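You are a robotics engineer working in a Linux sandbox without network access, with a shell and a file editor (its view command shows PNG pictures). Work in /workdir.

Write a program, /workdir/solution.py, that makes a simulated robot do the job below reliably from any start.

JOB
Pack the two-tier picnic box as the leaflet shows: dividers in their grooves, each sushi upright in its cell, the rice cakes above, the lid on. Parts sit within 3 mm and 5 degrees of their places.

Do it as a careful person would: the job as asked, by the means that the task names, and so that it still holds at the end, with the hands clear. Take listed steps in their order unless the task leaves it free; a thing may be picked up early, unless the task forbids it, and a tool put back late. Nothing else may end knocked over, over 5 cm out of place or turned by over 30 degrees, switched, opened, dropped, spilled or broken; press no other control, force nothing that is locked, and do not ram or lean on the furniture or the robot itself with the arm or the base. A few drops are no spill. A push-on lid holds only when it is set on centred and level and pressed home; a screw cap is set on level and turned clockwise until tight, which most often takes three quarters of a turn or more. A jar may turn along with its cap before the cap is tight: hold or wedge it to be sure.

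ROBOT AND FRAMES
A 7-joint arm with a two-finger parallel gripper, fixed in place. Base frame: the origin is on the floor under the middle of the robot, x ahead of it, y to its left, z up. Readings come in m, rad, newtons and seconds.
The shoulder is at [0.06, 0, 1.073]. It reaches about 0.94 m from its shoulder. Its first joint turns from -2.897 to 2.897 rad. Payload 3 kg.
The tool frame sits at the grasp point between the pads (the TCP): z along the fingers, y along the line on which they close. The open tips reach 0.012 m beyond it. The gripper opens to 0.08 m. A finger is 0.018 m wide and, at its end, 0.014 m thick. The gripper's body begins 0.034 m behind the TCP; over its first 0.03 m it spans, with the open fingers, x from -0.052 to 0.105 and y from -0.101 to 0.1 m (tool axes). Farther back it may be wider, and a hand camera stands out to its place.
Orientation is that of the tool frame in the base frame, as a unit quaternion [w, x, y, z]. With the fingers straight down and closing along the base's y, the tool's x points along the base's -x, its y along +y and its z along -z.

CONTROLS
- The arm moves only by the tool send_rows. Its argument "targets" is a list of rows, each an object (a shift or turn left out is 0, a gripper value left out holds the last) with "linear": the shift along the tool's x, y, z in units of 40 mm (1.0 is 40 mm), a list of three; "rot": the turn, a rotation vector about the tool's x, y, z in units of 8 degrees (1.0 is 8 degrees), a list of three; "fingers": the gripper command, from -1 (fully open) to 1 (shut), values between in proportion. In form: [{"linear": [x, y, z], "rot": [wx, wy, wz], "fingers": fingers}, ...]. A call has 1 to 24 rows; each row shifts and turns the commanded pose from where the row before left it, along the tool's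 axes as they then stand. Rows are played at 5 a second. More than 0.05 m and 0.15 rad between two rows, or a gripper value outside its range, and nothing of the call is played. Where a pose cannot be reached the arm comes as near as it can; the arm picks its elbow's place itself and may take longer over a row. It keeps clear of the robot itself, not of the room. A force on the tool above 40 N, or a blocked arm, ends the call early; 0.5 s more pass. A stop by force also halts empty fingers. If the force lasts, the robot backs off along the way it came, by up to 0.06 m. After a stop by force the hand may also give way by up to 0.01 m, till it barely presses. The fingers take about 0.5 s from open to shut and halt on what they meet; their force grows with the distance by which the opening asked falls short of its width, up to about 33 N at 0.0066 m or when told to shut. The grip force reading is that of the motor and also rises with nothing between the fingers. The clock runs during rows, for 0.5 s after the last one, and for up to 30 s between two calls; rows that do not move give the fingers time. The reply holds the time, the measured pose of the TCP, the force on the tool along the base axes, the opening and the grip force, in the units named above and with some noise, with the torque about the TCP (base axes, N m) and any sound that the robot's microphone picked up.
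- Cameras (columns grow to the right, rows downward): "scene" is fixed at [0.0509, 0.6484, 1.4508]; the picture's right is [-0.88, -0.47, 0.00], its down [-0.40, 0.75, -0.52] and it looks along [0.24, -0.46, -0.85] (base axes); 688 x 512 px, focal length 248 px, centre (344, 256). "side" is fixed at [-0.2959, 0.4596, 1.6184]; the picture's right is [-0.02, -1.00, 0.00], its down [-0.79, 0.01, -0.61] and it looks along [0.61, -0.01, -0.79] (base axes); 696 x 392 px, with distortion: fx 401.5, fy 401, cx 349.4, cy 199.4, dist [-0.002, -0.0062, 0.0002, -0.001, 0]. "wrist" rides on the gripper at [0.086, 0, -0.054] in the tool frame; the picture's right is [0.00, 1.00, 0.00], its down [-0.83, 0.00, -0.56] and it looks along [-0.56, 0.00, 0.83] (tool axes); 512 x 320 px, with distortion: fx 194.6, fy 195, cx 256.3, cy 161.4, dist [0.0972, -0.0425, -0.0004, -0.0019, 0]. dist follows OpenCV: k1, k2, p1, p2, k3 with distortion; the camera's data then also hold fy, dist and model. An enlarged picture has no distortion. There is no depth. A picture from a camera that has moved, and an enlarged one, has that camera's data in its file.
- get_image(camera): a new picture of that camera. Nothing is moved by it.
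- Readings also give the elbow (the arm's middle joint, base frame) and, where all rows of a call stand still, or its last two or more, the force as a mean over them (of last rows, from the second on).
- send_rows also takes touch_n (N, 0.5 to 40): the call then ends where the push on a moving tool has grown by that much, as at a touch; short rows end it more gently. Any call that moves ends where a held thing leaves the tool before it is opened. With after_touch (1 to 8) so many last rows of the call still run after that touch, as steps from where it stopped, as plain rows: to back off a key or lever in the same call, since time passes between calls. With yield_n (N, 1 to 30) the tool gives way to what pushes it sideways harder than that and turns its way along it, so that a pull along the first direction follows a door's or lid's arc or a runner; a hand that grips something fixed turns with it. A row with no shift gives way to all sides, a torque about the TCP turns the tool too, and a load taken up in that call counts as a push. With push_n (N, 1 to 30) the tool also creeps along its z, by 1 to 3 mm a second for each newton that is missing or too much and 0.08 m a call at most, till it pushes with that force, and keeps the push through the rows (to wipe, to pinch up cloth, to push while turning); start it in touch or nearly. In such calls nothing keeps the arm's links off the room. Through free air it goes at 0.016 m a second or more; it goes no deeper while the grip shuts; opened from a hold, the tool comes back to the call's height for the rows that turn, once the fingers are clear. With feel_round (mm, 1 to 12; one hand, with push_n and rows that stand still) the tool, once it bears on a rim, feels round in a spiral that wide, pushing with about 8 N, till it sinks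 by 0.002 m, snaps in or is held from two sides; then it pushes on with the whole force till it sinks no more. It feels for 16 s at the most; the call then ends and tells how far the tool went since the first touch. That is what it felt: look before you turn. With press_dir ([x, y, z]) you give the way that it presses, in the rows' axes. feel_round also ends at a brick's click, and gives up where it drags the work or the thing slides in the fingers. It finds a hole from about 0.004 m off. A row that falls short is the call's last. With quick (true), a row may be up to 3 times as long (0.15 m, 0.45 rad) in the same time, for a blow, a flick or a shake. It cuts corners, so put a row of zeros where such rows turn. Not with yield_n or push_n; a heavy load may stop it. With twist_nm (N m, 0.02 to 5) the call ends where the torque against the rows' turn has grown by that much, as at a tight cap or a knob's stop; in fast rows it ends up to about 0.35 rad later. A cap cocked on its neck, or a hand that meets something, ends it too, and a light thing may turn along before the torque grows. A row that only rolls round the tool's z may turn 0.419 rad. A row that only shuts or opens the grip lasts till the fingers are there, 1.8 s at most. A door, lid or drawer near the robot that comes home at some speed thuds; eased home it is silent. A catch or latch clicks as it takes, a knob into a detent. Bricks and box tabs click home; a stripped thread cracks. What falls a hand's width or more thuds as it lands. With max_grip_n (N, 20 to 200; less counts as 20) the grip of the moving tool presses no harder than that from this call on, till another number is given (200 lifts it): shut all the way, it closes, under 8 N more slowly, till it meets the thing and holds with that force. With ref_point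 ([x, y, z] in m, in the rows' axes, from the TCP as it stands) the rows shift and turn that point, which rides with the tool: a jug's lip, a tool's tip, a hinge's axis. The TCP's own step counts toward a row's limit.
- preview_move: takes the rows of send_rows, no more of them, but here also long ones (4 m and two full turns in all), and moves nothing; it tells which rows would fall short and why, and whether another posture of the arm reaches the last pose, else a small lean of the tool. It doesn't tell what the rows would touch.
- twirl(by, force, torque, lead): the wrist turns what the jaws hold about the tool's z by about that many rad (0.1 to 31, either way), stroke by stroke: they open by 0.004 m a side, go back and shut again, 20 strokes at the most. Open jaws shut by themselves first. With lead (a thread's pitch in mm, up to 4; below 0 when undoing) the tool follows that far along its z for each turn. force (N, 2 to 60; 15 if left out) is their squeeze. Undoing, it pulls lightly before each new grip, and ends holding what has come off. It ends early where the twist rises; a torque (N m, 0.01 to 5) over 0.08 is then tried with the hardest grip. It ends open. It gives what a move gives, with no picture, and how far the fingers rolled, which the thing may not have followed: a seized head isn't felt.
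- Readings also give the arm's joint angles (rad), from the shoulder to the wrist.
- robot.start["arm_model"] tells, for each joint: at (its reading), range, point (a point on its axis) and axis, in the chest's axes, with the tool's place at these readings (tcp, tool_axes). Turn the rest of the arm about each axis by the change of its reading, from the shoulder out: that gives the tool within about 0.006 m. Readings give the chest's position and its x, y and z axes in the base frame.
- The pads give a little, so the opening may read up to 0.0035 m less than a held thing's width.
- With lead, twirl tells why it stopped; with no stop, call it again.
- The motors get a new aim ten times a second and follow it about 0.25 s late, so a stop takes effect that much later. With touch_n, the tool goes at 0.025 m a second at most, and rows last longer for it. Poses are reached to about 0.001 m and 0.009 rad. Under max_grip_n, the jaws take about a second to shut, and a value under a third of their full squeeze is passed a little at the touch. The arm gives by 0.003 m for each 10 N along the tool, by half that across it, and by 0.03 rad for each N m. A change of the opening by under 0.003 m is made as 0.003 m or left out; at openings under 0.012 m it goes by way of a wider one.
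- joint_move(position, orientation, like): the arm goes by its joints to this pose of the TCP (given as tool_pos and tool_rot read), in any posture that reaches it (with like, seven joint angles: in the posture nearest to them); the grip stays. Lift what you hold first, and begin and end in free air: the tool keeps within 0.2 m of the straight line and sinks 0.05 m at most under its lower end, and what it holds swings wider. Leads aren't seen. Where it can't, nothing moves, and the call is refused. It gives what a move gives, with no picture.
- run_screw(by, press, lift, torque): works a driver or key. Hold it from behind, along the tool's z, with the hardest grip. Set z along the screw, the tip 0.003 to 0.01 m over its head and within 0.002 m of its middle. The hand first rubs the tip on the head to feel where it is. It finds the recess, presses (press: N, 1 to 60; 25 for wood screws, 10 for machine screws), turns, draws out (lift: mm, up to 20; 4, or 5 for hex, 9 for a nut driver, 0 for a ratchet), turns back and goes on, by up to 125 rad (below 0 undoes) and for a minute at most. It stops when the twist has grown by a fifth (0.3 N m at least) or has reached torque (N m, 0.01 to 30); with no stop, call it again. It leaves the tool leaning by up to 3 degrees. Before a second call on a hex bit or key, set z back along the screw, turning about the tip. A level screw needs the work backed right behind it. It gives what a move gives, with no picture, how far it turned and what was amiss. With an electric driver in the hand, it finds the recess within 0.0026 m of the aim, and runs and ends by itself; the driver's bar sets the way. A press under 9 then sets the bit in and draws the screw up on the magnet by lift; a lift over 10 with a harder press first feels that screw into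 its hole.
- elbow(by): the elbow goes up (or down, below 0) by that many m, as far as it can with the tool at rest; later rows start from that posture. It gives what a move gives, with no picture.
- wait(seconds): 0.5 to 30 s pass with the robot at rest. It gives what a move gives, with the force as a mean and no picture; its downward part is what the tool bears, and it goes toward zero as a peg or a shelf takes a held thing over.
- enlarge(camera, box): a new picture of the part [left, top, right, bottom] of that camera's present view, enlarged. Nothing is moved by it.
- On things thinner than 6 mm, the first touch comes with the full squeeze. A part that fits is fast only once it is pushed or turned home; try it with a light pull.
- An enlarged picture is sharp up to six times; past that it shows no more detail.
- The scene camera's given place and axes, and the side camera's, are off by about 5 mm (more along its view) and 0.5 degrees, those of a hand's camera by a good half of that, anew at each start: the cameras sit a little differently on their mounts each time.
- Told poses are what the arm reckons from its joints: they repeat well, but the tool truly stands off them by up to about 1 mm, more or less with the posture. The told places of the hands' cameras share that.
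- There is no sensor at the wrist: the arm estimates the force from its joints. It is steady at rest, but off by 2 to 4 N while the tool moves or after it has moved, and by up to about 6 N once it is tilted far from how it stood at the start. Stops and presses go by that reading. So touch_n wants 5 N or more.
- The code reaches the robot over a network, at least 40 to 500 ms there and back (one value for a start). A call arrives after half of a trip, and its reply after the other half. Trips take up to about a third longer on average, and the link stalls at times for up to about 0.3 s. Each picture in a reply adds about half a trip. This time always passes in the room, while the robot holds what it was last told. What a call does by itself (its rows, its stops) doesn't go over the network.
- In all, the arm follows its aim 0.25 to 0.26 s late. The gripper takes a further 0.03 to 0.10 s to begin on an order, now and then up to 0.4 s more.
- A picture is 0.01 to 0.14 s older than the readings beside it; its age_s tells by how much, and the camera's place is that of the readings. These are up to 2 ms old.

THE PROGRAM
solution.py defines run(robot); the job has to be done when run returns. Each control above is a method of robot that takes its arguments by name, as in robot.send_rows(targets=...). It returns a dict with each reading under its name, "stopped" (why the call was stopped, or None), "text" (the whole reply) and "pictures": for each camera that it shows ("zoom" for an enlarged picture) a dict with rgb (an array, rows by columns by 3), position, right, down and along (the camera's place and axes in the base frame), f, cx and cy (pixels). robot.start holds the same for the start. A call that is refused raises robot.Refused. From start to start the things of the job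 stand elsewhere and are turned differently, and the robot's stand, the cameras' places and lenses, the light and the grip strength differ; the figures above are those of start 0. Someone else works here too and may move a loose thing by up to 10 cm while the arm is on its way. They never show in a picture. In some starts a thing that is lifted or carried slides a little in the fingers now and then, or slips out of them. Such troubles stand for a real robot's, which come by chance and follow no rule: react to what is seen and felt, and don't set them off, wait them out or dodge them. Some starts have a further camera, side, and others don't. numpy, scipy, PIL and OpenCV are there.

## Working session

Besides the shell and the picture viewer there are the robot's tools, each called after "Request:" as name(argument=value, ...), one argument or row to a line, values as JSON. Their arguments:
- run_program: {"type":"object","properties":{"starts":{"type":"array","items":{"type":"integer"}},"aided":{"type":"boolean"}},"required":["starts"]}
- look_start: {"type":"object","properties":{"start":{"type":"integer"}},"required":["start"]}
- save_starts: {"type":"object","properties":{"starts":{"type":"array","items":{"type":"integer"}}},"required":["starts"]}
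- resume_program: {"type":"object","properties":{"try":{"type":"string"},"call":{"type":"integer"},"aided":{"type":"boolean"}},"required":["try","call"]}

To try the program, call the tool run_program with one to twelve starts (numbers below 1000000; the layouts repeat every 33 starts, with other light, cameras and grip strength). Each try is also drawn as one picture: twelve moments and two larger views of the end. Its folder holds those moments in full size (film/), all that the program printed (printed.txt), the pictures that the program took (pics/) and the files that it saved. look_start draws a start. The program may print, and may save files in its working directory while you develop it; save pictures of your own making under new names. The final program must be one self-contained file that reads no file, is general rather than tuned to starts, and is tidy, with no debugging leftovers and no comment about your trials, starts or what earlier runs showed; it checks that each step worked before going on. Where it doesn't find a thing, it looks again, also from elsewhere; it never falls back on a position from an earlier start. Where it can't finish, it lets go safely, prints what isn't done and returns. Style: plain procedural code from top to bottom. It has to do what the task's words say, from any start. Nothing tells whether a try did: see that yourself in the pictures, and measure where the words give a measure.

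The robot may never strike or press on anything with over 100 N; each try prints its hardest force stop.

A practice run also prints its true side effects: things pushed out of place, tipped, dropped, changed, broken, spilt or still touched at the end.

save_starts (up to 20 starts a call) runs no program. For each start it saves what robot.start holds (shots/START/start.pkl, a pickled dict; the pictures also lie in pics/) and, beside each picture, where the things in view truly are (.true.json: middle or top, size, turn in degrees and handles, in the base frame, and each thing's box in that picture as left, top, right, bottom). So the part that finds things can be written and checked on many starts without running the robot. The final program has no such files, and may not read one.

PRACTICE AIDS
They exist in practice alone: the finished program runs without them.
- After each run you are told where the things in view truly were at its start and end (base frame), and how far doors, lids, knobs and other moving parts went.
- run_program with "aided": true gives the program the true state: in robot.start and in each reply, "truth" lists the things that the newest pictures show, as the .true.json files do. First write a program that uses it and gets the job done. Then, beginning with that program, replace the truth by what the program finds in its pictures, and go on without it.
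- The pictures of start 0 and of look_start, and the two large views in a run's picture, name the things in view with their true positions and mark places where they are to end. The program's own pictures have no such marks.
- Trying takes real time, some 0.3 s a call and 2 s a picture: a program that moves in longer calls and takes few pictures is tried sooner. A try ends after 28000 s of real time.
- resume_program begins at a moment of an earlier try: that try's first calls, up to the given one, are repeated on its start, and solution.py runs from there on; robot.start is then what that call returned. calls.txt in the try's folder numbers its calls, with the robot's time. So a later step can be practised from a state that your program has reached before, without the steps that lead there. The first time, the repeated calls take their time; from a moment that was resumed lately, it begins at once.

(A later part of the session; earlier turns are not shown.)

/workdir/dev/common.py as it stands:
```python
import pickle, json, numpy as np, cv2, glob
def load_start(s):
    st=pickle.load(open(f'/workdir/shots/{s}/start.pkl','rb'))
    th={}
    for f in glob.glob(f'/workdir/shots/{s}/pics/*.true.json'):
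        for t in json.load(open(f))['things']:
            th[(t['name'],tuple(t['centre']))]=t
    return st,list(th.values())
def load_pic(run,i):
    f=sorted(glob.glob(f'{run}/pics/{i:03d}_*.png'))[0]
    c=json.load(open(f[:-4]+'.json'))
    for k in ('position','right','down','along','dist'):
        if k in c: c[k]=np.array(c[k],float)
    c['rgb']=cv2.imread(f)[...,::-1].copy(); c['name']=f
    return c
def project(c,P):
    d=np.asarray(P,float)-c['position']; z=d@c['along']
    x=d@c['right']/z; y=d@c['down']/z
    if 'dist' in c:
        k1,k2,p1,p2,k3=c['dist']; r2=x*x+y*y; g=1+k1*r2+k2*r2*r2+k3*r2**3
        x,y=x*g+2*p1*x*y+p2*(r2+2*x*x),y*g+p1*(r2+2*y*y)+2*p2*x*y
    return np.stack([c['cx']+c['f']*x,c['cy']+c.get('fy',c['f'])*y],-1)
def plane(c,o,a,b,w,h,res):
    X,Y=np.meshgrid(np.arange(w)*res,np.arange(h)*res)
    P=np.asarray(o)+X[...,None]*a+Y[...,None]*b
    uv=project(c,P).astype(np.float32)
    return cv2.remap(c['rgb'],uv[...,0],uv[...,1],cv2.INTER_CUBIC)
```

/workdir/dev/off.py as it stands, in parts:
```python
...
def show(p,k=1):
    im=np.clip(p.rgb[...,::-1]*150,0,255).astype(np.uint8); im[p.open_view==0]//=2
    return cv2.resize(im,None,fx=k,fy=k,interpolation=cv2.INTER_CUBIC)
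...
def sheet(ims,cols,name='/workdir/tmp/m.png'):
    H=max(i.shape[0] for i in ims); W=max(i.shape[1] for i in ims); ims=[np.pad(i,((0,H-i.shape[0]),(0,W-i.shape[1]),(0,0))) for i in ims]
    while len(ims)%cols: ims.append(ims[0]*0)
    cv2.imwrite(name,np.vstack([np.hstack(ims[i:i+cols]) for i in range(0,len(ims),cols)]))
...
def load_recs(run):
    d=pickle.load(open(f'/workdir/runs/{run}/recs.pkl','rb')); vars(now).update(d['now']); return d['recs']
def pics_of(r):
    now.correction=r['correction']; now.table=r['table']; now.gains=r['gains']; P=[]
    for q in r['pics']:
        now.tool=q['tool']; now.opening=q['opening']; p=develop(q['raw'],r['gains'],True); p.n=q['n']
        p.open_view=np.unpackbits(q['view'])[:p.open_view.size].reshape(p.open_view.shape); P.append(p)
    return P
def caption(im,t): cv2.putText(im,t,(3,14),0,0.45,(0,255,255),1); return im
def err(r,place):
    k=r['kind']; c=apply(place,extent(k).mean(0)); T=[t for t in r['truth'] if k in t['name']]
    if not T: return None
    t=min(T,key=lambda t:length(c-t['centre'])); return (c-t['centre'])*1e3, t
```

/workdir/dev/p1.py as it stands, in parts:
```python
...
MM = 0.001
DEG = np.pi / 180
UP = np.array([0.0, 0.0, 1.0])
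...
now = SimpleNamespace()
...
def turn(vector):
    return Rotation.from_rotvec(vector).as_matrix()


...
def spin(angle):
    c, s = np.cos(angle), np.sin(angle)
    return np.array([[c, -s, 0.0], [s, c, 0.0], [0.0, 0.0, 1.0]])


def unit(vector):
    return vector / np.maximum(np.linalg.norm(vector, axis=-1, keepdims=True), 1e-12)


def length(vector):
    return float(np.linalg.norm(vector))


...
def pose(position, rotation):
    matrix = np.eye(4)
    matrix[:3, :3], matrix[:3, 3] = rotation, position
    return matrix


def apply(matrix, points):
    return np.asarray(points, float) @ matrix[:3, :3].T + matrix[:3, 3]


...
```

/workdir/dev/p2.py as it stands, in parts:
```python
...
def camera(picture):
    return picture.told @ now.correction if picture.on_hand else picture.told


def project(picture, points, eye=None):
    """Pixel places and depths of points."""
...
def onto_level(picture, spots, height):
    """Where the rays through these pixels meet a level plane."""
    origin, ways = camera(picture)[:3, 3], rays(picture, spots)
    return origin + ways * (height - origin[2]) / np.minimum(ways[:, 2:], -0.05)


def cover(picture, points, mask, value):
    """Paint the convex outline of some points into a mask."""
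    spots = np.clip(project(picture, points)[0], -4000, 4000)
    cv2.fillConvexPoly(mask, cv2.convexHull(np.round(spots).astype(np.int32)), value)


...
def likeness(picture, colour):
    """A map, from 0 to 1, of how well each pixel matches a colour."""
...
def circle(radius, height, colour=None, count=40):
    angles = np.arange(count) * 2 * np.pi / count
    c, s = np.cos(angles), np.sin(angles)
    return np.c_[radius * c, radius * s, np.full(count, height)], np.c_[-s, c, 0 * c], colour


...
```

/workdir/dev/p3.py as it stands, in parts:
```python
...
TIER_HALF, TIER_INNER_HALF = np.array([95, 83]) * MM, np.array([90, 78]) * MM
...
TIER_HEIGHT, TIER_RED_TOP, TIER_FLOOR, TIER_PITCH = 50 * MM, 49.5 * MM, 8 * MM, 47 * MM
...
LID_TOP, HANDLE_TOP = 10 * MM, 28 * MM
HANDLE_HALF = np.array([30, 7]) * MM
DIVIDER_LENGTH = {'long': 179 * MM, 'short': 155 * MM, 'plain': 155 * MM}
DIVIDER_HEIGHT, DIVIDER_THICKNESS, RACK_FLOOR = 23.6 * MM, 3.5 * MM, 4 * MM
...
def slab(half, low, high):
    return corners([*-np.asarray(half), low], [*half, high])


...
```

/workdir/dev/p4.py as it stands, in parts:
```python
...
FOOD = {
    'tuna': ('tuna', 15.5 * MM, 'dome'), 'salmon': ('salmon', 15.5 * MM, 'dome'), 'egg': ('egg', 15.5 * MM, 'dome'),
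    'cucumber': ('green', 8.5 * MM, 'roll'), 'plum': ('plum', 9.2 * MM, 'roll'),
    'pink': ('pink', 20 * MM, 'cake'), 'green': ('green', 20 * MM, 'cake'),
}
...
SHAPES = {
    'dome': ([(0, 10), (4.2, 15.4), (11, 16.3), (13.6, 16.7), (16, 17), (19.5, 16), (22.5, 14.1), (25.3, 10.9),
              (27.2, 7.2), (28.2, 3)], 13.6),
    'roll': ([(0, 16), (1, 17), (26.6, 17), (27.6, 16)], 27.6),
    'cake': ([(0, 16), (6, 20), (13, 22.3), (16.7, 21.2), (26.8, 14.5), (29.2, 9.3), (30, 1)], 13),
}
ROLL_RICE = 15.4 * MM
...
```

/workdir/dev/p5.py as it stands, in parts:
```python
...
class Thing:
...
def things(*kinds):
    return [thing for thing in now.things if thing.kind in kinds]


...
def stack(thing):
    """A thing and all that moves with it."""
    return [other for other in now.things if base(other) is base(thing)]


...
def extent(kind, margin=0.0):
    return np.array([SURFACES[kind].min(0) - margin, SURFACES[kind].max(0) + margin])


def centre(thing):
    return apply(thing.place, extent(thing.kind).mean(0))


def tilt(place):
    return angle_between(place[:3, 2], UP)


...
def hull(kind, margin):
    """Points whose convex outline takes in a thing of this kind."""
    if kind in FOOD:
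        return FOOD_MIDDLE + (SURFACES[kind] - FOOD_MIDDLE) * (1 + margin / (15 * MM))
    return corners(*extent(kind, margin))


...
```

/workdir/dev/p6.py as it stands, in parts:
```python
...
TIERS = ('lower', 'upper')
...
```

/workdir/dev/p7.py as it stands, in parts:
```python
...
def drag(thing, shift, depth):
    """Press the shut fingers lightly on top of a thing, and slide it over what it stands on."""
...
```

```bash
cd /workdir
cat > tmp/loc.py <<'E'
def skin(kind):
    """Patches of a thing's surface about its middle: their places, outward normals times area, and colours."""
    patches = []
    if kind in FOOD:
        colour, radius, shape = FOOD[kind]
        profile, waist = SHAPES[shape]
        ring = np.array([(0, 0), *profile, (profile[-1][0], 0)]) * MM
        walked = np.r_[0, np.cumsum(np.linalg.norm(np.diff(ring, axis=0), axis=1))]
        stops = np.column_stack([np.interp(np.linspace(0, walked[-1], 23), walked, axis) for axis in ring.T])
        for row, (low, high) in enumerate(zip(stops, stops[1:])):
            (z, r), (dz, dr) = (low + high) / 2, high - low
            if shape == 'roll':
                shade = 'black' if z < waist * MM - 0.2 * MM or r > ROLL_RICE else 'white' if r > radius else colour
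            else:
                shade = colour if z > waist * MM or shape == 'cake' and z < 0.2 * MM else 'white'
            count = int(3 + r / MM * 0.8)
            for way in circle(1.0, 0.0, count=count)[0] @ spin(row):
                patches.append((r * way + z * UP, (dz * way - dr * UP) * 2 * np.pi * r / count, shade))
    else:
        boxes = [(slab([DIVIDER_LENGTH[kind] / 2, DIVIDER_THICKNESS / 2], 0, DIVIDER_HEIGHT), (18, 1, 5), 'gold')] if kind != 'lid' else [
            (slab(TIER_HALF, 3 * MM, LID_TOP), (10, 9, 1), 'black'), (slab(HANDLE_HALF, LID_TOP, HANDLE_TOP), (6, 2, 2), 'red')]
        for box, counts, shade in boxes:
            size = box[-1] - box[0]
            for cell, axis, side in product(product(*map(range, counts)), range(3), (0, 1)):
                if cell[axis] == side * (counts[axis] - 1):
                    point, normal = box[0] + (np.array(cell) + 0.5) * size / counts, np.zeros(3)
                    point[axis], normal[axis] = box[-side][axis], (2 * side - 1) * np.prod(np.delete(size / counts, axis))
                    patches.append((point, normal * (8 if shade == 'red' else 1), shade))
    points, normals, shades = map(np.array, zip(*patches))
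    return points - extent(kind).mean(0), normals / np.linalg.norm(normals, axis=1).sum() * 4, shades


def unexplained(picture, thing):
    """A mask of the picture without the other things that could be taken for this one, or hide it."""
    mask = np.ones_like(picture.open_view)
    for tier in sorted(set(things(*TIERS)) - {thing}, key=lambda tier: tier.place[2, 3]):
        if thing.kind != 'lid' and thing.kind not in DIVIDER_LENGTH:
            cover(picture, apply(tier.place, hull(tier.kind, MM)), mask, 0)
            cover(picture, apply(tier.place, slab(TIER_INNER_HALF, TIER_HEIGHT, TIER_HEIGHT)), mask, 1)
    for other in now.things:
        if other is not thing and other.kind not in TIERS and not covered(other):
            shapes = LID_MARKS if other.kind == 'lid' else [hull(other.kind, 1.5 * MM)]
            for points in shapes:
                cover(picture, apply(other.place, points), mask, 0)
    if len(now.leaflet):
        cover(picture, now.leaflet[now.leaflet[:, 2] > now.table + 0.025], mask, 0)
    return mask & picture.open_view

LID_MARKS = [slab(HANDLE_HALF, LID_TOP, HANDLE_TOP)] + [circle(r * MM, LID_TOP)[0] + np.array([x, y, 0]) * side * MM for x, y, r in ((-61, 47, 24), (-25, 56, 14), (-70, 6, 14)) for side in (1, -1)]
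def covered(thing): return False

def locate(thing, pictures, reach):
    """The pose, within reach of the last one, in which a thing best accounts for the colours in the pictures."""
    points, normals, shades = skin(thing.kind)
    colours, layer = np.unique(shades, return_inverse=True)
    chance, middle, maps, seeds = np.random.default_rng(0), centre(thing), [], []
    for picture in pictures:
        mask, scale = unexplained(picture, thing), picture.focal[0] / length(middle - camera(picture)[:3, 3])
        matches = [likeness(picture, colour) for colour in colours]
        size = (0.12 if thing.kind == 'lid' else 0.022) * scale
        layers = [(match * (1.3 - gaussian_filter(match, size, truncate=2)) - 0.3) * mask for match in matches]
        maps.append(np.pad(np.stack(layers), ((0, 0), (1, 1), (1, 1))))
        weights = np.maximum(np.max(layers, 0), 0).ravel().astype(float) ** 2 + 1e-6
        rows, columns = np.divmod(chance.choice(weights.size, 20000, p=weights / weights.sum()), picture.size[0])
        seeds.append(onto_level(picture, np.c_[columns, rows], now.table + 0.11 * chance.random((20000, 1)) ** 2))

    def merits(middles, turns):
        total = 0
        for picture, layers in zip(pictures, maps):
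            spots = project(picture, middles[:, None] + points @ turns.transpose(0, 2, 1))[0]
            columns, rows = np.clip(spots + 1.5, 0, picture.size + 1).astype(int).T
            sight = np.einsum('nij,ni->nj', turns, camera(picture)[:3, 3] - middles)
            facing = np.maximum(unit(sight) @ normals.T, 0)
            total = total + np.sum(layers[layer, rows.T, columns.T] * facing, 1) / len(pictures)
        low = middles[:, 2] + (turns[:, 2] @ points.T).min(1)
        return total - 40 * np.maximum(0, now.table - MM - low) - (np.linalg.norm((middles - middle)[:, :2], axis=1) > reach)

    seeds = np.vstack(seeds)
    seeds = seeds[np.linalg.norm((seeds - middle)[:, :2], axis=1) < reach + np.abs(points).max()]
    middles = chance.permutation(np.vstack([seeds, [middle]]))[:6000]
    angles = chance.uniform(-np.pi, np.pi, (len(middles), 3)) * [1, 0.06 * (thing.kind not in FOOD), 0.2 if thing.kind == 'lid' else 1]
    turns = Rotation.from_euler('ZYX', angles).as_matrix()
    nimble = 1 / np.maximum(np.linalg.norm(np.abs(points).max(0) * (1 - np.eye(3)), axis=1), 0.018)
    for step in np.geomspace(7, 0.4, 14) * MM:
        best = np.argsort(-merits(middles, turns))[:int(10 + 30 * step / MM)]
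        best = np.resize(best, 900)
        steps = step * (np.arange(900) > 10 + 30 * step / MM)[:, None] * chance.random((900, 1)) ** 0.5
        middles = middles[best] + steps * chance.normal(size=(900, 3))
        turns = turns[best] @ turn(1.5 * steps * nimble * chance.normal(size=(900, 3)))
    return pose(middles[0] - turns[0] @ extent(thing.kind).mean(0), turns[0]), float(merits(middles[:1], turns[:1])[0])
from scipy.ndimage import gaussian_filter
E
cat > tmp/t30.py <<'E'
import sys; sys.path.insert(0,'/workdir/dev')
import off; from off import *
exec(open('/workdir/tmp/loc.py').read(), vars(off)); locate=off.locate; skin=off.skin
def drawskin(im,p,kind,place):
    pts,n,sh=skin(kind); pts=apply(place,pts+extent(kind).mean(0)); n=n@place[:3,:3].T
    for u,v,s in zip(project(p,pts)[0],np.sum(n*(camera(p)[:3,3]-pts),1),sh):
        if v>0 and abs(u).max()<2000: cv2.circle(im,tuple(np.round(u).astype(int)),0,(255,255,0) if s in('white','black') else (255,0,0),-1)
ims=[]
for run in sys.argv[1:]:
    R=load_recs(run)
    for r in R:
        if r['tag']!='drop': continue
        P=pics_of(r); th=Thing(r['kind'],r['start']); now.things=[Thing(k,p) for k,p,h in r['things']]+[th]
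        t=time.time(); place,m=locate(th,P,0.25); e=err(r,place)
        print(run[-2:],P[0].n,r['kind'],f'{m:.2f} tilt {tilt(place)/DEG:.0f} z {(apply(place,extent(th.kind).mean(0))[2]-now.table)*1e3:.0f}', '' if e is None else f"{np.round(e[0])} {e[1]['tilt']}", f'{time.time()-t:.1f}s')
        th.place=place; row=[]
        for p in P:
            im=show(p); drawskin(im,p,th.kind,place); u=np.clip(project(p,centre(th))[0],0,p.size).astype(int); w=50 if th.kind in FOOD else 130
            row.append(cv2.resize(np.pad(im,((w,w),(w,w),(0,0)))[u[1]:u[1]+2*w,u[0]:u[0]+2*w],(150,150)))
        ims.append(caption(np.hstack(row),f"{run[-2:]} {P[0].n} {r['kind']} {m:.2f}"))
sheet(ims,5)
E
python3 tmp/t30.py 027_start13 027_start34 027_start37
```

```text
13 60 tuna 0.37 tilt 13 z 15 [115.  -8.  -1.] 127 0.8s
13 79 salmon 0.54 tilt 115 z 25 [-3. -3. -1.] 127 0.6s
13 106 cucumber 0.38 tilt 139 z 19 [ 39. 121.   4.] 0 0.7s
13 114 egg 0.47 tilt 125 z 16 [-205.   36.  -27.] 49 0.6s
13 122 egg 0.51 tilt 8 z 24 [-1.  1. -1.] 0 0.6s
13 140 plain 0.82 tilt 92 z 6 [-1.  1. -8.] 90 0.5s
13 148 pink 0.29 tilt 13 z 74  0.8s
13 156 pink 0.39 tilt 13 z 18  0.9s
13 164 green 0.22 tilt 21 z 66  0.7s
13 172 green 0.34 tilt 1 z 15  0.7s
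13 179 lid 0.43 tilt 9 z 38 [ 21. -11. -23.] 29 0.9s
34 60 tuna 0.61 tilt 20 z 22 [-1. -1. -3.] 0 0.7s
34 80 salmon 0.29 tilt 125 z 20 [331. -67.   3.] 16 0.6s
34 114 cucumber 0.33 tilt 143 z 19 [50. 39. -4.] 0 0.8s
34 122 egg 0.38 tilt 113 z 16 [ -4.  -6. -11.] 127 0.6s
34 130 egg 0.62 tilt 71 z 16 [-0. -1. -3.] 68 0.6s
34 144 plain 0.14 tilt 145 z 31 [ -30. -172.   10.] 7 0.5s
34 152 pink 0.22 tilt 52 z 76  0.8s
34 160 pink 0.27 tilt 21 z 99  0.7s
34 168 green 0.51 tilt 51 z 21  0.7s
34 176 green 0.51 tilt 37 z 20  0.8s
34 183 lid 0.39 tilt 21 z 56 [  0.   2. -11.] 32 0.8s
37 46 salmon 0.39 tilt 148 z 14 [-89.  22. -10.] 0 0.6s
37 61 plum 0.34 tilt 93 z 27  0.8s
37 77 cucumber 0.44 tilt 21 z 24 [-3.  0.  1.] 0 0.7s
37 85 egg 0.52 tilt 149 z 26 [-2. -1.  2.] 160 0.6s
37 93 egg 0.41 tilt 13 z 19 [ 2.  0. -4.] 0 0.7s
37 107 plain 0.17 tilt 27 z 78 [ -77. -232.  -13.] 16 0.5s
37 115 pink 0.61 tilt 3 z 15  0.7s
37 123 pink 0.59 tilt 6 z 15  0.7s
37 131 green 0.65 tilt 2 z 14  0.7s
37 139 green 0.47 tilt 9 z 16  0.6s
37 146 lid 0.61 tilt 8 z 29 [  4.  -2. -14.] 0 0.8s
```

View /workdir/tmp/m.png

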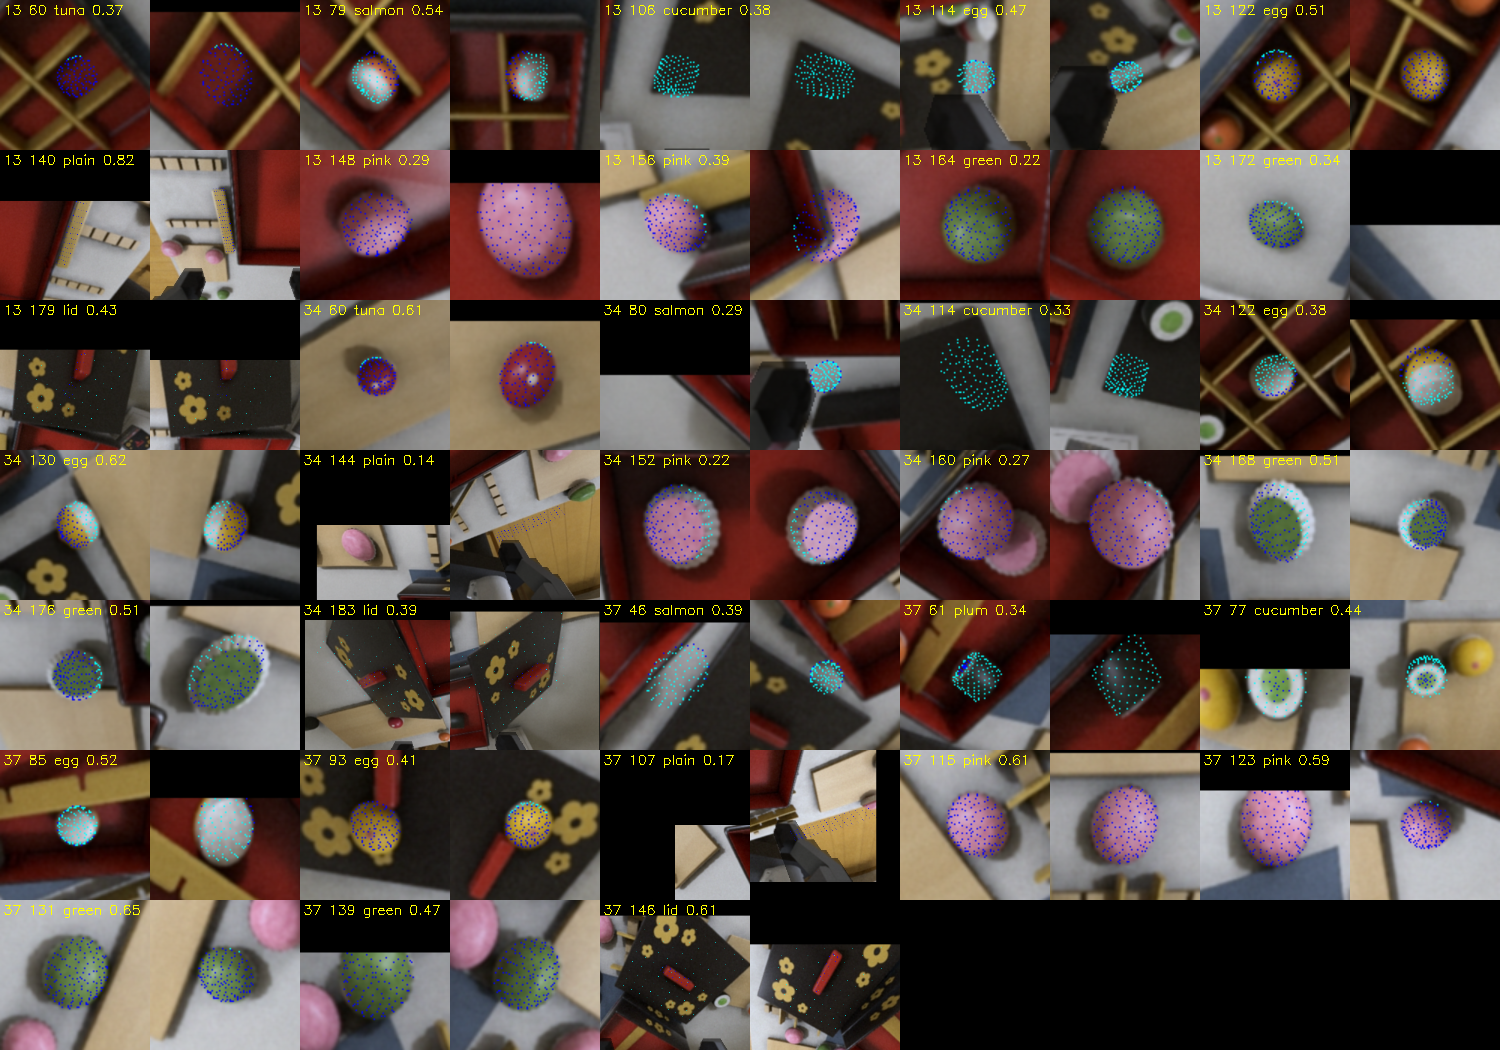

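```bash
cd /workdir && cat dev/build.sh && dev/build.sh && wc -l dev/p*.py solution.py && cat dev/p4.py
```

```text
#!/bin/sh
cd /workdir; cat dev/p[1-9].py > solution.py
for x in "$@"; do cat dev/$x.py >> solution.py; done
python3 -m py_compile solution.py && wc -l solution.py
1817 solution.py
   206 dev/p1.py
   268 dev/p2.py
   182 dev/p3.py
   130 dev/p4.py
   240 dev/p5.py
   309 dev/p6.py
   482 dev/p7.py
  1817 solution.py
  3634 total


# ---------------------------------------------------------------- the food

# Each kind: the colour that shows from above, the radius of that patch, and the shape.
FOOD = {
    'tuna': ('tuna', 15.5 * MM, 'dome'), 'salmon': ('salmon', 15.5 * MM, 'dome'), 'egg': ('egg', 15.5 * MM, 'dome'),
    'cucumber': ('green', 8.5 * MM, 'roll'), 'plum': ('plum', 9.2 * MM, 'roll'),
    'pink': ('pink', 20 * MM, 'cake'), 'green': ('green', 20 * MM, 'cake'),
}

# Each shape: its profile as (height, radius) in mm, and the height at which its colour begins.
SHAPES = {
    'dome': ([(0, 10), (4.2, 15.4), (11, 16.3), (13.6, 16.7), (16, 17), (19.5, 16), (22.5, 14.1), (25.3, 10.9),
              (27.2, 7.2), (28.2, 3)], 13.6),
    'roll': ([(0, 16), (1, 17), (26.6, 17), (27.6, 16)], 27.6),
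    'cake': ([(0, 16), (6, 20), (13, 22.3), (16.7, 21.2), (26.8, 14.5), (29.2, 9.3), (30, 1)], 13),
}
ROLL_RICE = 15.4 * MM
FOOD_MIDDLE = 14 * MM * UP
BODIES = {shape: np.vstack([circle(r * MM, z * MM)[0] for z, r in profile]) for shape, (profile, _) in SHAPES.items()}


def food_model(kind, colour=None):
    colour, (_, radius, shape) = colour or FOOD[kind][0], FOOD[kind]
    profile, waist = np.array(SHAPES[shape][0]) * MM, SHAPES[shape][1] * MM

    def edges(eye):
        outline = silhouette(BODIES[shape], eye, 'darkness' if shape == 'roll' else colour)
        if shape == 'roll':
            face = [circle(radius, waist, colour), circle(ROLL_RICE, waist, 'white')]
            flanks = (outline[0][:, 2] > 3 * MM) & (outline[0][:, 2] < waist - 3 * MM)
            return [part(outline, flanks)] + (face if unit(eye - waist * UP)[2] > 0.2 else [])
        belt = circle(np.interp(waist, *profile.T), waist, colour, 50)
        facing = np.sum(unit(belt[0] * [1, 1, 0]) * unit(eye - belt[0]), 1) > 0.08
        found = [part(outline, outline[0][:, 2] > waist + 0.3 * MM), part(belt, facing)]
        if shape == 'dome' and unit(eye - profile[-1, 0] * UP)[2] > 0.3:
            points, tangents, _ = circle(*profile[-1, ::-1], count=20)
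            found.append((points, -tangents, colour))
        return found

    return edges


def packed_model(kind):
    """The model of a piece of food as it shows against the red tier and its golden dividers."""
    if kind in ('pink', 'green', 'salmon'):
        return lambda eye: [silhouette(BODIES[FOOD[kind][2]], eye, 'paleness', 1.5 * MM)]
    return food_model(kind, {'tuna': 'blueness', 'egg': 'yellowness'}.get(kind))


def squashed_model(kind, width):
    """The model of a piece of food that is squeezed to this width along its y axis."""
    scale, edges = np.array([1, min(1, width / np.ptp(BODIES[FOOD[kind][2]][:, 1])), 1]), food_model(kind)
    return lambda eye: [(points * scale, unit(ways * scale), colour) for points, ways, colour in edges(eye / scale)]


def spot_food(picture):
    """Round patches of the foods' colours and sizes, as (kind, rough middle, merit)."""
    origin, found = camera(picture)[:3, 3], []
    ring = circle(1.0, 0.0, count=20)[0]
    for kind, (colour, radius, shape) in FOOD.items():
        match = likeness(picture, colour)
        mask = np.zeros_like(picture.open_view)
        cv2.drawContours(mask, [outline for outline, _ in blobs(picture, match > 0.5, 8)], -1, 1, -1)
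        depth = cv2.distanceTransform(mask, cv2.DIST_L2, 5)
        rows, columns = np.nonzero((depth >= cv2.dilate(depth, np.ones((7, 7)))) & (depth > 1.5))
        if not len(rows):
            continue
        height = now.table + (31 if shape == 'roll' else 23) * MM
        for middle, room in zip(onto_level(picture, np.c_[columns, rows], height), depth[rows, columns]):
            way = middle - origin
            if not 0.4 < room * project(picture, middle)[1] / picture.focal[0] / radius < 1.6 or length(way) > 0.55:
                continue
            around = ring if shape == 'roll' else ring @ turn(shortest_turn(UP, -way)).T

            def share(image, *sizes):
                spots = project(picture, middle + radius * np.vstack([around * size for size in sizes]))[0]
                shown = sample(picture.open_view, spots) > 0
                return sample(image, spots)[shown].mean() if shown.mean() > 0.6 else np.nan

            for _ in range(3):
                points = middle + radius * np.vstack([around * size for size in (0.7, 1.0, 1.2)])
                weights = sample(match, project(picture, points)[0]) + 1e-3
                middle = onto_level(picture, project(picture, weights @ points / weights.sum())[0], height)[0]
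            merit = share(match, 0.45, 0.7) - share(match, 1.4, 1.6)
            if shape == 'roll':
                merit *= min(1, 2 * share(likeness(picture, 'white'), 1.4))
            elif kind in ('egg', 'tuna'):
                merit -= max(0, share(likeness(picture, 'black'), 1.2, 1.4) - 0.5)
            if merit > 0.5:
                found.append((kind, middle, merit))
    found.sort(key=lambda item: -item[2])
    return [item for i, item in enumerate(found)
            if all(length((item[1] - other[1])[:2]) > 22 * MM for other in found[:i])]


def overlap(picture, kind, place):
    """How well the coloured patch that a piece of food would show covers the one in the picture."""
    colour, radius, shape = FOOD[kind]
    body, waist = BODIES[shape], SHAPES[shape][1] * MM
    expected, near = np.zeros_like(picture.open_view), np.zeros_like(picture.open_view)
    cover(picture, apply(place, circle(radius, waist)[0] if shape == 'roll' else body[body[:, 2] >= waist]), expected, 1)
    if apply(inverse(place), camera(picture)[:3, 3])[2] < waist:
        cover(picture, apply(place, body[body[:, 2] <= waist]), expected, 0)
    cover(picture, apply(place, 1.25 * (body - FOOD_MIDDLE) + FOOD_MIDDLE), near, 1)
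    seen = (likeness(picture, colour) > 0.5) & (near & picture.open_view > 0)
    expected = expected & picture.open_view > 0
    return np.sum(seen & expected), np.sum(seen | expected)


def fit_food(kind, pictures, middle):
    """The pose of a piece of food near this point, however it lies, and how well it matches."""
    model, results = food_model(kind), []

    def attempt(middle, tilt, spread, bonus):
        start = pose(middle - turn(tilt) @ FOOD_MIDDLE, turn(tilt))
        place, share = fit(pictures, model, start, [20 * MM] * 3 + [spread] * 2 + [0], np.array([9, 6, 3, 2, 1]) * MM)
        both, either = np.sum([overlap(picture, kind, place) for picture in pictures], 0)
        results.append((0.3 * share + 0.7 * both / max(either, 1) + bonus, place))

    attempt(middle, np.zeros(3), 0, 0.035)
    middle = apply(results[0][1], FOOD_MIDDLE) if results[0][0] > 0.5 else middle
    for tilt, count in ((0, 1), (35, 5), (80, 6), (125, 6)):
        for heading in np.arange(count) * 2 * np.pi / count:
            attempt(middle, spin(heading)[:, 0] * tilt * DEG, 40 * DEG, 0.0)
        merit, place = max(results, key=lambda result: result[0])
        if merit > 0.9:
            break
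    return place, merit
```

```bash
cd /workdir && cat dev/p2.py
```

```text
# ---------------------------------------------------------------- pictures

# Ranges of hue (degrees, with the width of their soft ends), saturation and brightness; the table is
# a neutral grey of brightness 1.
COLOURS = {
    'red': ((-4, 13, 5), (0.5, 2), (0.1, 9)),
    'tuna': ((-28, 13, 6), (0.42, 2), (0.1, 9)),
    'salmon': ((12, 28, 6), (0.48, 2), (0.25, 9)),
    'egg': ((38.5, 62, 7), (0.57, 2), (0.25, 9)),
    'gold': ((39, 62, 6), (0.34, 2), (0.12, 9)),
    'wood': ((22, 62, 5), (0.22, 2), (0.15, 9)),
    'pink': ((-112, -1, 8), (0.13, 0.56), (0.25, 9)),
    'green': ((66, 140, 12), (0.2, 2), (0.2, 9)),
    'plum': ((-80, -20, 10), (0.24, 2), (0.15, 1.2)),
    'white': ((-200, 400, 1), (-1, 0.22), (0.5, 9)),
    'black': ((-200, 400, 1), (-1, 0.6), (-1, 0.33)),
}


def balance(raws):
    """Gains that turn the pale table in these pictures into a grey of brightness 1."""
    colours = np.vstack([raw['rgb'][::3, ::3].reshape(-1, 3) for raw in raws]).astype(float)
    most, least = colours.max(1), colours.min(1)
    pale = colours[(most > 60) & (most < 245) & (most - least < 0.36 * most)]
    if len(pale) < 100:
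        return np.full(3, 1 / 130)
    return 1 / (np.median(pale / pale.mean(1, keepdims=True), 0) * np.median(pale.mean(1)))


def told_pose(raw):
    axes = np.column_stack([raw['right'], raw['down'], raw['along']])
    return pose(raw['position'], Rotation.from_matrix(axes).as_matrix())


def develop(raw, gains, on_hand):
    rgb = cv2.GaussianBlur((raw['rgb'] * gains).astype(np.float32), (0, 0), 0.7)
    picture = SimpleNamespace(
        rgb=rgb, hsv=cv2.cvtColor(rgb, cv2.COLOR_RGB2HSV), told=told_pose(raw), on_hand=on_hand,
        focal=np.array([raw['f'], raw.get('fy', raw['f'])]), centre=np.array([raw['cx'], raw['cy']]) - 0.5,
        dist=np.array(raw.get('dist', np.zeros(5)), float), size=np.array(rgb.shape[1::-1]),
        tool=now.tool, opening=now.opening, open_view=np.ones(rgb.shape[:2], np.uint8), maps={})
    if on_hand:
        mask_fingers(picture, now.tool)
    return picture


def mask_fingers(picture, tool):
    for side, (low, high) in product((1, -1), hand_boxes(now.opening)[:4]):
        cover(picture, apply(tool, corners(low, high) * [1, side, 1]), picture.open_view, 0)


def corners(low, high):
    return np.array([[x, y, z] for x in (low[0], high[0]) for y in (low[1], high[1]) for z in (low[2], high[2])])


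def camera(picture):
    return picture.told @ now.correction if picture.on_hand else picture.told


def project(picture, points, eye=None):
    """Pixel places and depths of points."""
    local = apply(inverse(camera(picture) if eye is None else eye), points)
    depth = np.maximum(local[..., 2], 1e-3)
    x, y = local[..., 0] / depth, local[..., 1] / depth
    k1, k2, p1, p2, k3 = picture.dist
    r2 = np.minimum(x * x + y * y, 2.6)
    gain = 1 + r2 * (k1 + r2 * (k2 + r2 * k3))
    if p1 or p2:
        x, y = np.clip(x, -3, 3), np.clip(y, -3, 3)
    flat = np.stack([x * gain + 2 * p1 * x * y + p2 * (r2 + 2 * x * x),
                     y * gain + 2 * p2 * x * y + p1 * (r2 + 2 * y * y)], -1)
    return flat * picture.focal + picture.centre, depth


def rays(picture, spots):
    flat = (np.asarray(spots, float).reshape(-1, 1, 2) - picture.centre) / picture.focal
    flat = cv2.undistortPoints(flat, np.eye(3), picture.dist).reshape(-1, 2)
    return unit(np.c_[flat, np.ones(len(flat))] @ camera(picture)[:3, :3].T)


def onto_level(picture, spots, height):
    """Where the rays through these pixels meet a level plane."""
    origin, ways = camera(picture)[:3, 3], rays(picture, spots)
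    return origin + ways * (height - origin[2]) / np.minimum(ways[:, 2:], -0.05)


def cover(picture, points, mask, value):
    """Paint the convex outline of some points into a mask."""
    spots = np.clip(project(picture, points)[0], -4000, 4000)
    cv2.fillConvexPoly(mask, cv2.convexHull(np.round(spots).astype(np.int32)), value)


def sample(image, spots):
    return map_coordinates(image, [spots[..., 1], spots[..., 0]], order=1)


def in_view(picture, points):
    return sample(picture.open_view, project(picture, points)[0]) > 0


def likeness(picture, colour):
    """A map, from 0 to 1, of how well each pixel matches a colour."""
    if colour not in picture.maps:
        if colour == 'redness':
            value = 1.5 * (picture.rgb[..., 0] - picture.rgb[..., 1])
        elif colour == 'yellowness':
            value = 3 * (picture.rgb[..., 1] - picture.rgb[..., 2])
        elif colour == 'blueness':
            value = 5 * (picture.rgb[..., 2] - picture.rgb[..., 1]) / (picture.rgb[..., 0] + 0.15)
        elif colour == 'paleness':
            value = np.log((picture.rgb[..., 1] + picture.rgb[..., 2] + 0.04) / (picture.rgb[..., 0] + 0.1))
        elif colour == 'darkness':
            value = -0.8 * np.log(picture.hsv[..., 2] + 0.2)
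        else:
            hue, saturation, brightness = COLOURS[colour]
            value = 1.0
            for channel, (low, high, soft) in (((picture.hsv[..., 0] + 120) % 360 - 120, hue),
                                               (picture.hsv[..., 1], (*saturation, 0.14)),
                                               (picture.hsv[..., 2], (*brightness, 0.12))):
                value = value * np.clip(np.minimum(channel - low, high - channel) / soft + 0.5, 0, 1)
        picture.maps[colour] = value.astype(np.float32)
    return picture.maps[colour]


def blobs(picture, mask, least=12):
    """Outlines of the patches of a mask, each with whether it is wholly in view."""
    clear = cv2.erode(picture.open_view, np.ones((3, 3), np.uint8), borderValue=0)
    found = cv2.findContours(mask.astype(np.uint8) & picture.open_view, cv2.RETR_EXTERNAL, cv2.CHAIN_APPROX_NONE)[0]
    return [(c[:, 0], clear[c[:, 0, 1], c[:, 0, 0]].all()) for c in found if cv2.contourArea(c) >= least]


def take(points=None):
    """A wrist picture; with points, enlarged to show just them."""
    box = None
    if points is not None:
        spots = project(now.lens, points, now.tool @ now.mount @ now.correction)[0]
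        low, high = np.maximum(spots.min(0), 0), np.minimum(spots.max(0), now.lens.size)
        half = now.lens.size * max(np.max((high - low) / now.lens.size), 1 / 6) / 2
        if np.all(high > low) and half[0] < 0.43 * now.lens.size[0]:
            middle = np.clip((low + high) / 2, half, now.lens.size - half)
            box = np.r_[middle - half, middle + half].astype(int).tolist()
    reply = now.robot.enlarge(camera='wrist', box=box) if box else now.robot.get_image(camera='wrist')
    raw = reply['pictures']['zoom' if box else 'wrist']
    now.tool = told_pose(raw) @ inverse(now.mount)
    return develop(raw, now.gains, True)


# ---------------------------------------------------------------- fitting models to edges

def edge(start, end, colour, spacing=4 * MM):
    """A straight model edge; seen from the camera, the colour lies to its left."""
    start, end = np.asarray(start, float), np.asarray(end, float)
    count = max(2, round(length(end - start) / spacing))
    shares = (np.arange(count)[:, None] + 0.5) / count
    return start + shares * (end - start), np.tile(unit(end - start), (count, 1)), colour


def circle(radius, height, colour=None, count=40):
    angles = np.arange(count) * 2 * np.pi / count
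    c, s = np.cos(angles), np.sin(angles)
    return np.c_[radius * c, radius * s, np.full(count, height)], np.c_[-s, c, 0 * c], colour


def rectangle(half, height, colour, spacing=4 * MM):
    ring = [[half[0] * x, half[1] * y, height] for x, y in ((1, -1), (1, 1), (-1, 1), (-1, -1))]
    return [edge(ring[i - 1], ring[i], colour, spacing) for i in range(4)]


def silhouette(body, eye, colour, spacing=2 * MM):
    """The outline of a convex body, given by points, as seen from the eye."""
    view = turn(shortest_turn(body.mean(0) - eye, UP))
    local = (body - eye) @ view.T
    flat = (local[:, :2] / np.maximum(local[:, 2:], 1e-3)).astype(np.float32)
    ring = body[cv2.convexHull(flat, clockwise=True, returnPoints=False)[:, 0]]
    ring = np.vstack([ring, ring[:1]])
    walked = np.r_[0, np.cumsum(np.linalg.norm(np.diff(ring, axis=0), axis=1))]
    stops = np.arange(spacing / 2, walked[-1], spacing)
    behind, points, ahead = (np.column_stack([np.interp(stops + step, walked, axis) for axis in ring.T])
                             for step in (-0.2 * MM, 0, 0.2 * MM))
    return points, unit(ahead - behind), colour


def part(edges, chosen):
    return edges[0][chosen], edges[1][chosen], edges[2]


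def trace(picture, points, tangents, colour, reach):
    """Search across model edges for where a colour begins.

    Returns the places found, the unit normals, which of them count, and which could be seen at all."""
    spots, depth = project(picture, points)
    along = unit(project(picture, points + 0.2 * MM * tangents)[0] - spots)
    inward = along[:, ::-1] * [1, -1]
    width = np.clip(reach * picture.focal[0] / np.median(depth), 2, 70)
    steps = np.arange(-np.ceil(width) - 3, np.ceil(width) + 3.1, 0.5)
    grid = (spots[:, None, None] + steps[None, :, None, None] * inward[:, None, None]
            + np.array([-1.5, 0, 1.5])[None, None, :, None] * along[:, None, None])
    profile = sample(likeness(picture, colour), grid).mean(2)
    shown = minimum_filter1d(sample(picture.open_view, grid[:, :, 1]), 11, axis=1) > 0
    rise = (gaussian_filter1d(profile, 2.0, axis=1, order=1) * shown)[:, 4:-4]
    before, peak, after, steps = rise[:, :-2], rise[:, 1:-1], rise[:, 2:], steps[5:-5]
    merit = peak * (peak >= np.maximum(before, after)) * (1 - 0.4 * (steps / width) ** 2)
    best = np.arange(len(points)), merit.argmax(1)
    offset = steps + 0.25 * (before - after) / np.minimum(before - 2 * peak + after, -1e-9)
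    good, visible = merit[best] > 0.016, shown[:, len(shown[0]) // 2]
    return spots + np.where(good, offset[best], 0)[:, None] * inward, inward, good & visible, visible


def pad_edges(picture):
    """The outline of the dark finger pads, in the base frame."""
    gap, edges = picture.opening / 2 / MM, []
    for side in (1, -1):
        left, right = sorted([side * (gap + 2), side * (gap + 8)])
        flank = [[8.45, side * (gap + 9.55), -4], [8.45, side * (gap + 9.55), 7]][::side]
        for ends in ([[8.45, right, 9.65], [8.45, left, 9.65]], [[-8.45, left, -5.6], [-8.45, right, -5.6]], flank):
            edges.append(edge(*apply(picture.tool, np.array(ends) * MM), 'darkness', 0.25 * MM))
    return edges


def match_edges(picture, edges, place, reach):
    """Trace a model's edges. Returns the matches, and how many points could be seen at all."""
    matches, possible = [], 0
    for colour in {colour for points, _, colour in edges if len(points)}:
        points, tangents = (np.vstack([e[i] for e in edges if e[2] == colour]) for i in (0, 1))
        found, inward, good, visible = trace(picture, apply(place, points), tangents @ place[:3, :3].T, colour, reach)
        matches.append((picture, points[good], found[good], inward[good]))
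        possible += visible.sum()
    return matches, possible


def fit(pictures, model, start, spread, reaches, pads=()):
    """Move a model from a starting pose till its edges lie on those in the pictures.

    model(eye) lists the edges as seen from a place in the model's own frame; spread says how far each
    of the pose's six numbers may stray. With pictures of the finger pads, the camera's seat on the hand
    is fitted too. Returns the pose and the share of the edges that match."""
    spread = np.maximum(np.r_[spread, [4 * MM] * 3 + [0.6 * DEG] * 3 if pads else []], 1e-7)
    change, correction, share = np.zeros(len(spread)), now.correction, 0.0

    def errors(change):
        place, parts = nudged(start, change), []
        for picture, points, found, inward in matches:
            eye = picture.told @ nudged(correction, change[6:]) if pads else None
            fixed = any(picture is other for other in pads)
            spots, depth = project(picture, points if fixed else apply(place, points), eye)
            parts.append(np.sum((spots - found) * inward, 1) * depth / picture.focal[0])
        return np.concatenate(parts)

    for reach in reaches:
        place = nudged(start, change)
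        traced = [match_edges(picture, model(apply(inverse(place), camera(picture)[:3, 3])), place, reach)
                  for picture in pictures]
        traced += [match_edges(picture, pad_edges(picture), np.eye(4), min(reach, 5 * MM)) for picture in pads]
        matches = [match for found, _ in traced for match in found]
        if sum(len(match[1]) for match in matches) < 8:
            return place, 0.0
        for _ in range(3):
            error = errors(change)
            slopes = np.column_stack([(errors(change + 1e-5 * step) - error) / 1e-5 for step in np.eye(len(change))])
            weights = 1 / (1 + (error / max(reach / 4, 0.3 * MM)) ** 2) / MM ** 2
            change = change - np.linalg.solve(slopes.T @ (weights[:, None] * slopes) + np.diag(spread ** -2),
                                              slopes.T @ (weights * error) + change / spread ** 2)
        if pads:
            now.correction = nudged(correction, change[6:])
        share = np.sum(np.abs(errors(change)) < max(reaches[-1] / 2, 0.7 * MM)) / sum(count for _, count in traced)
    return nudged(start, change), share
```

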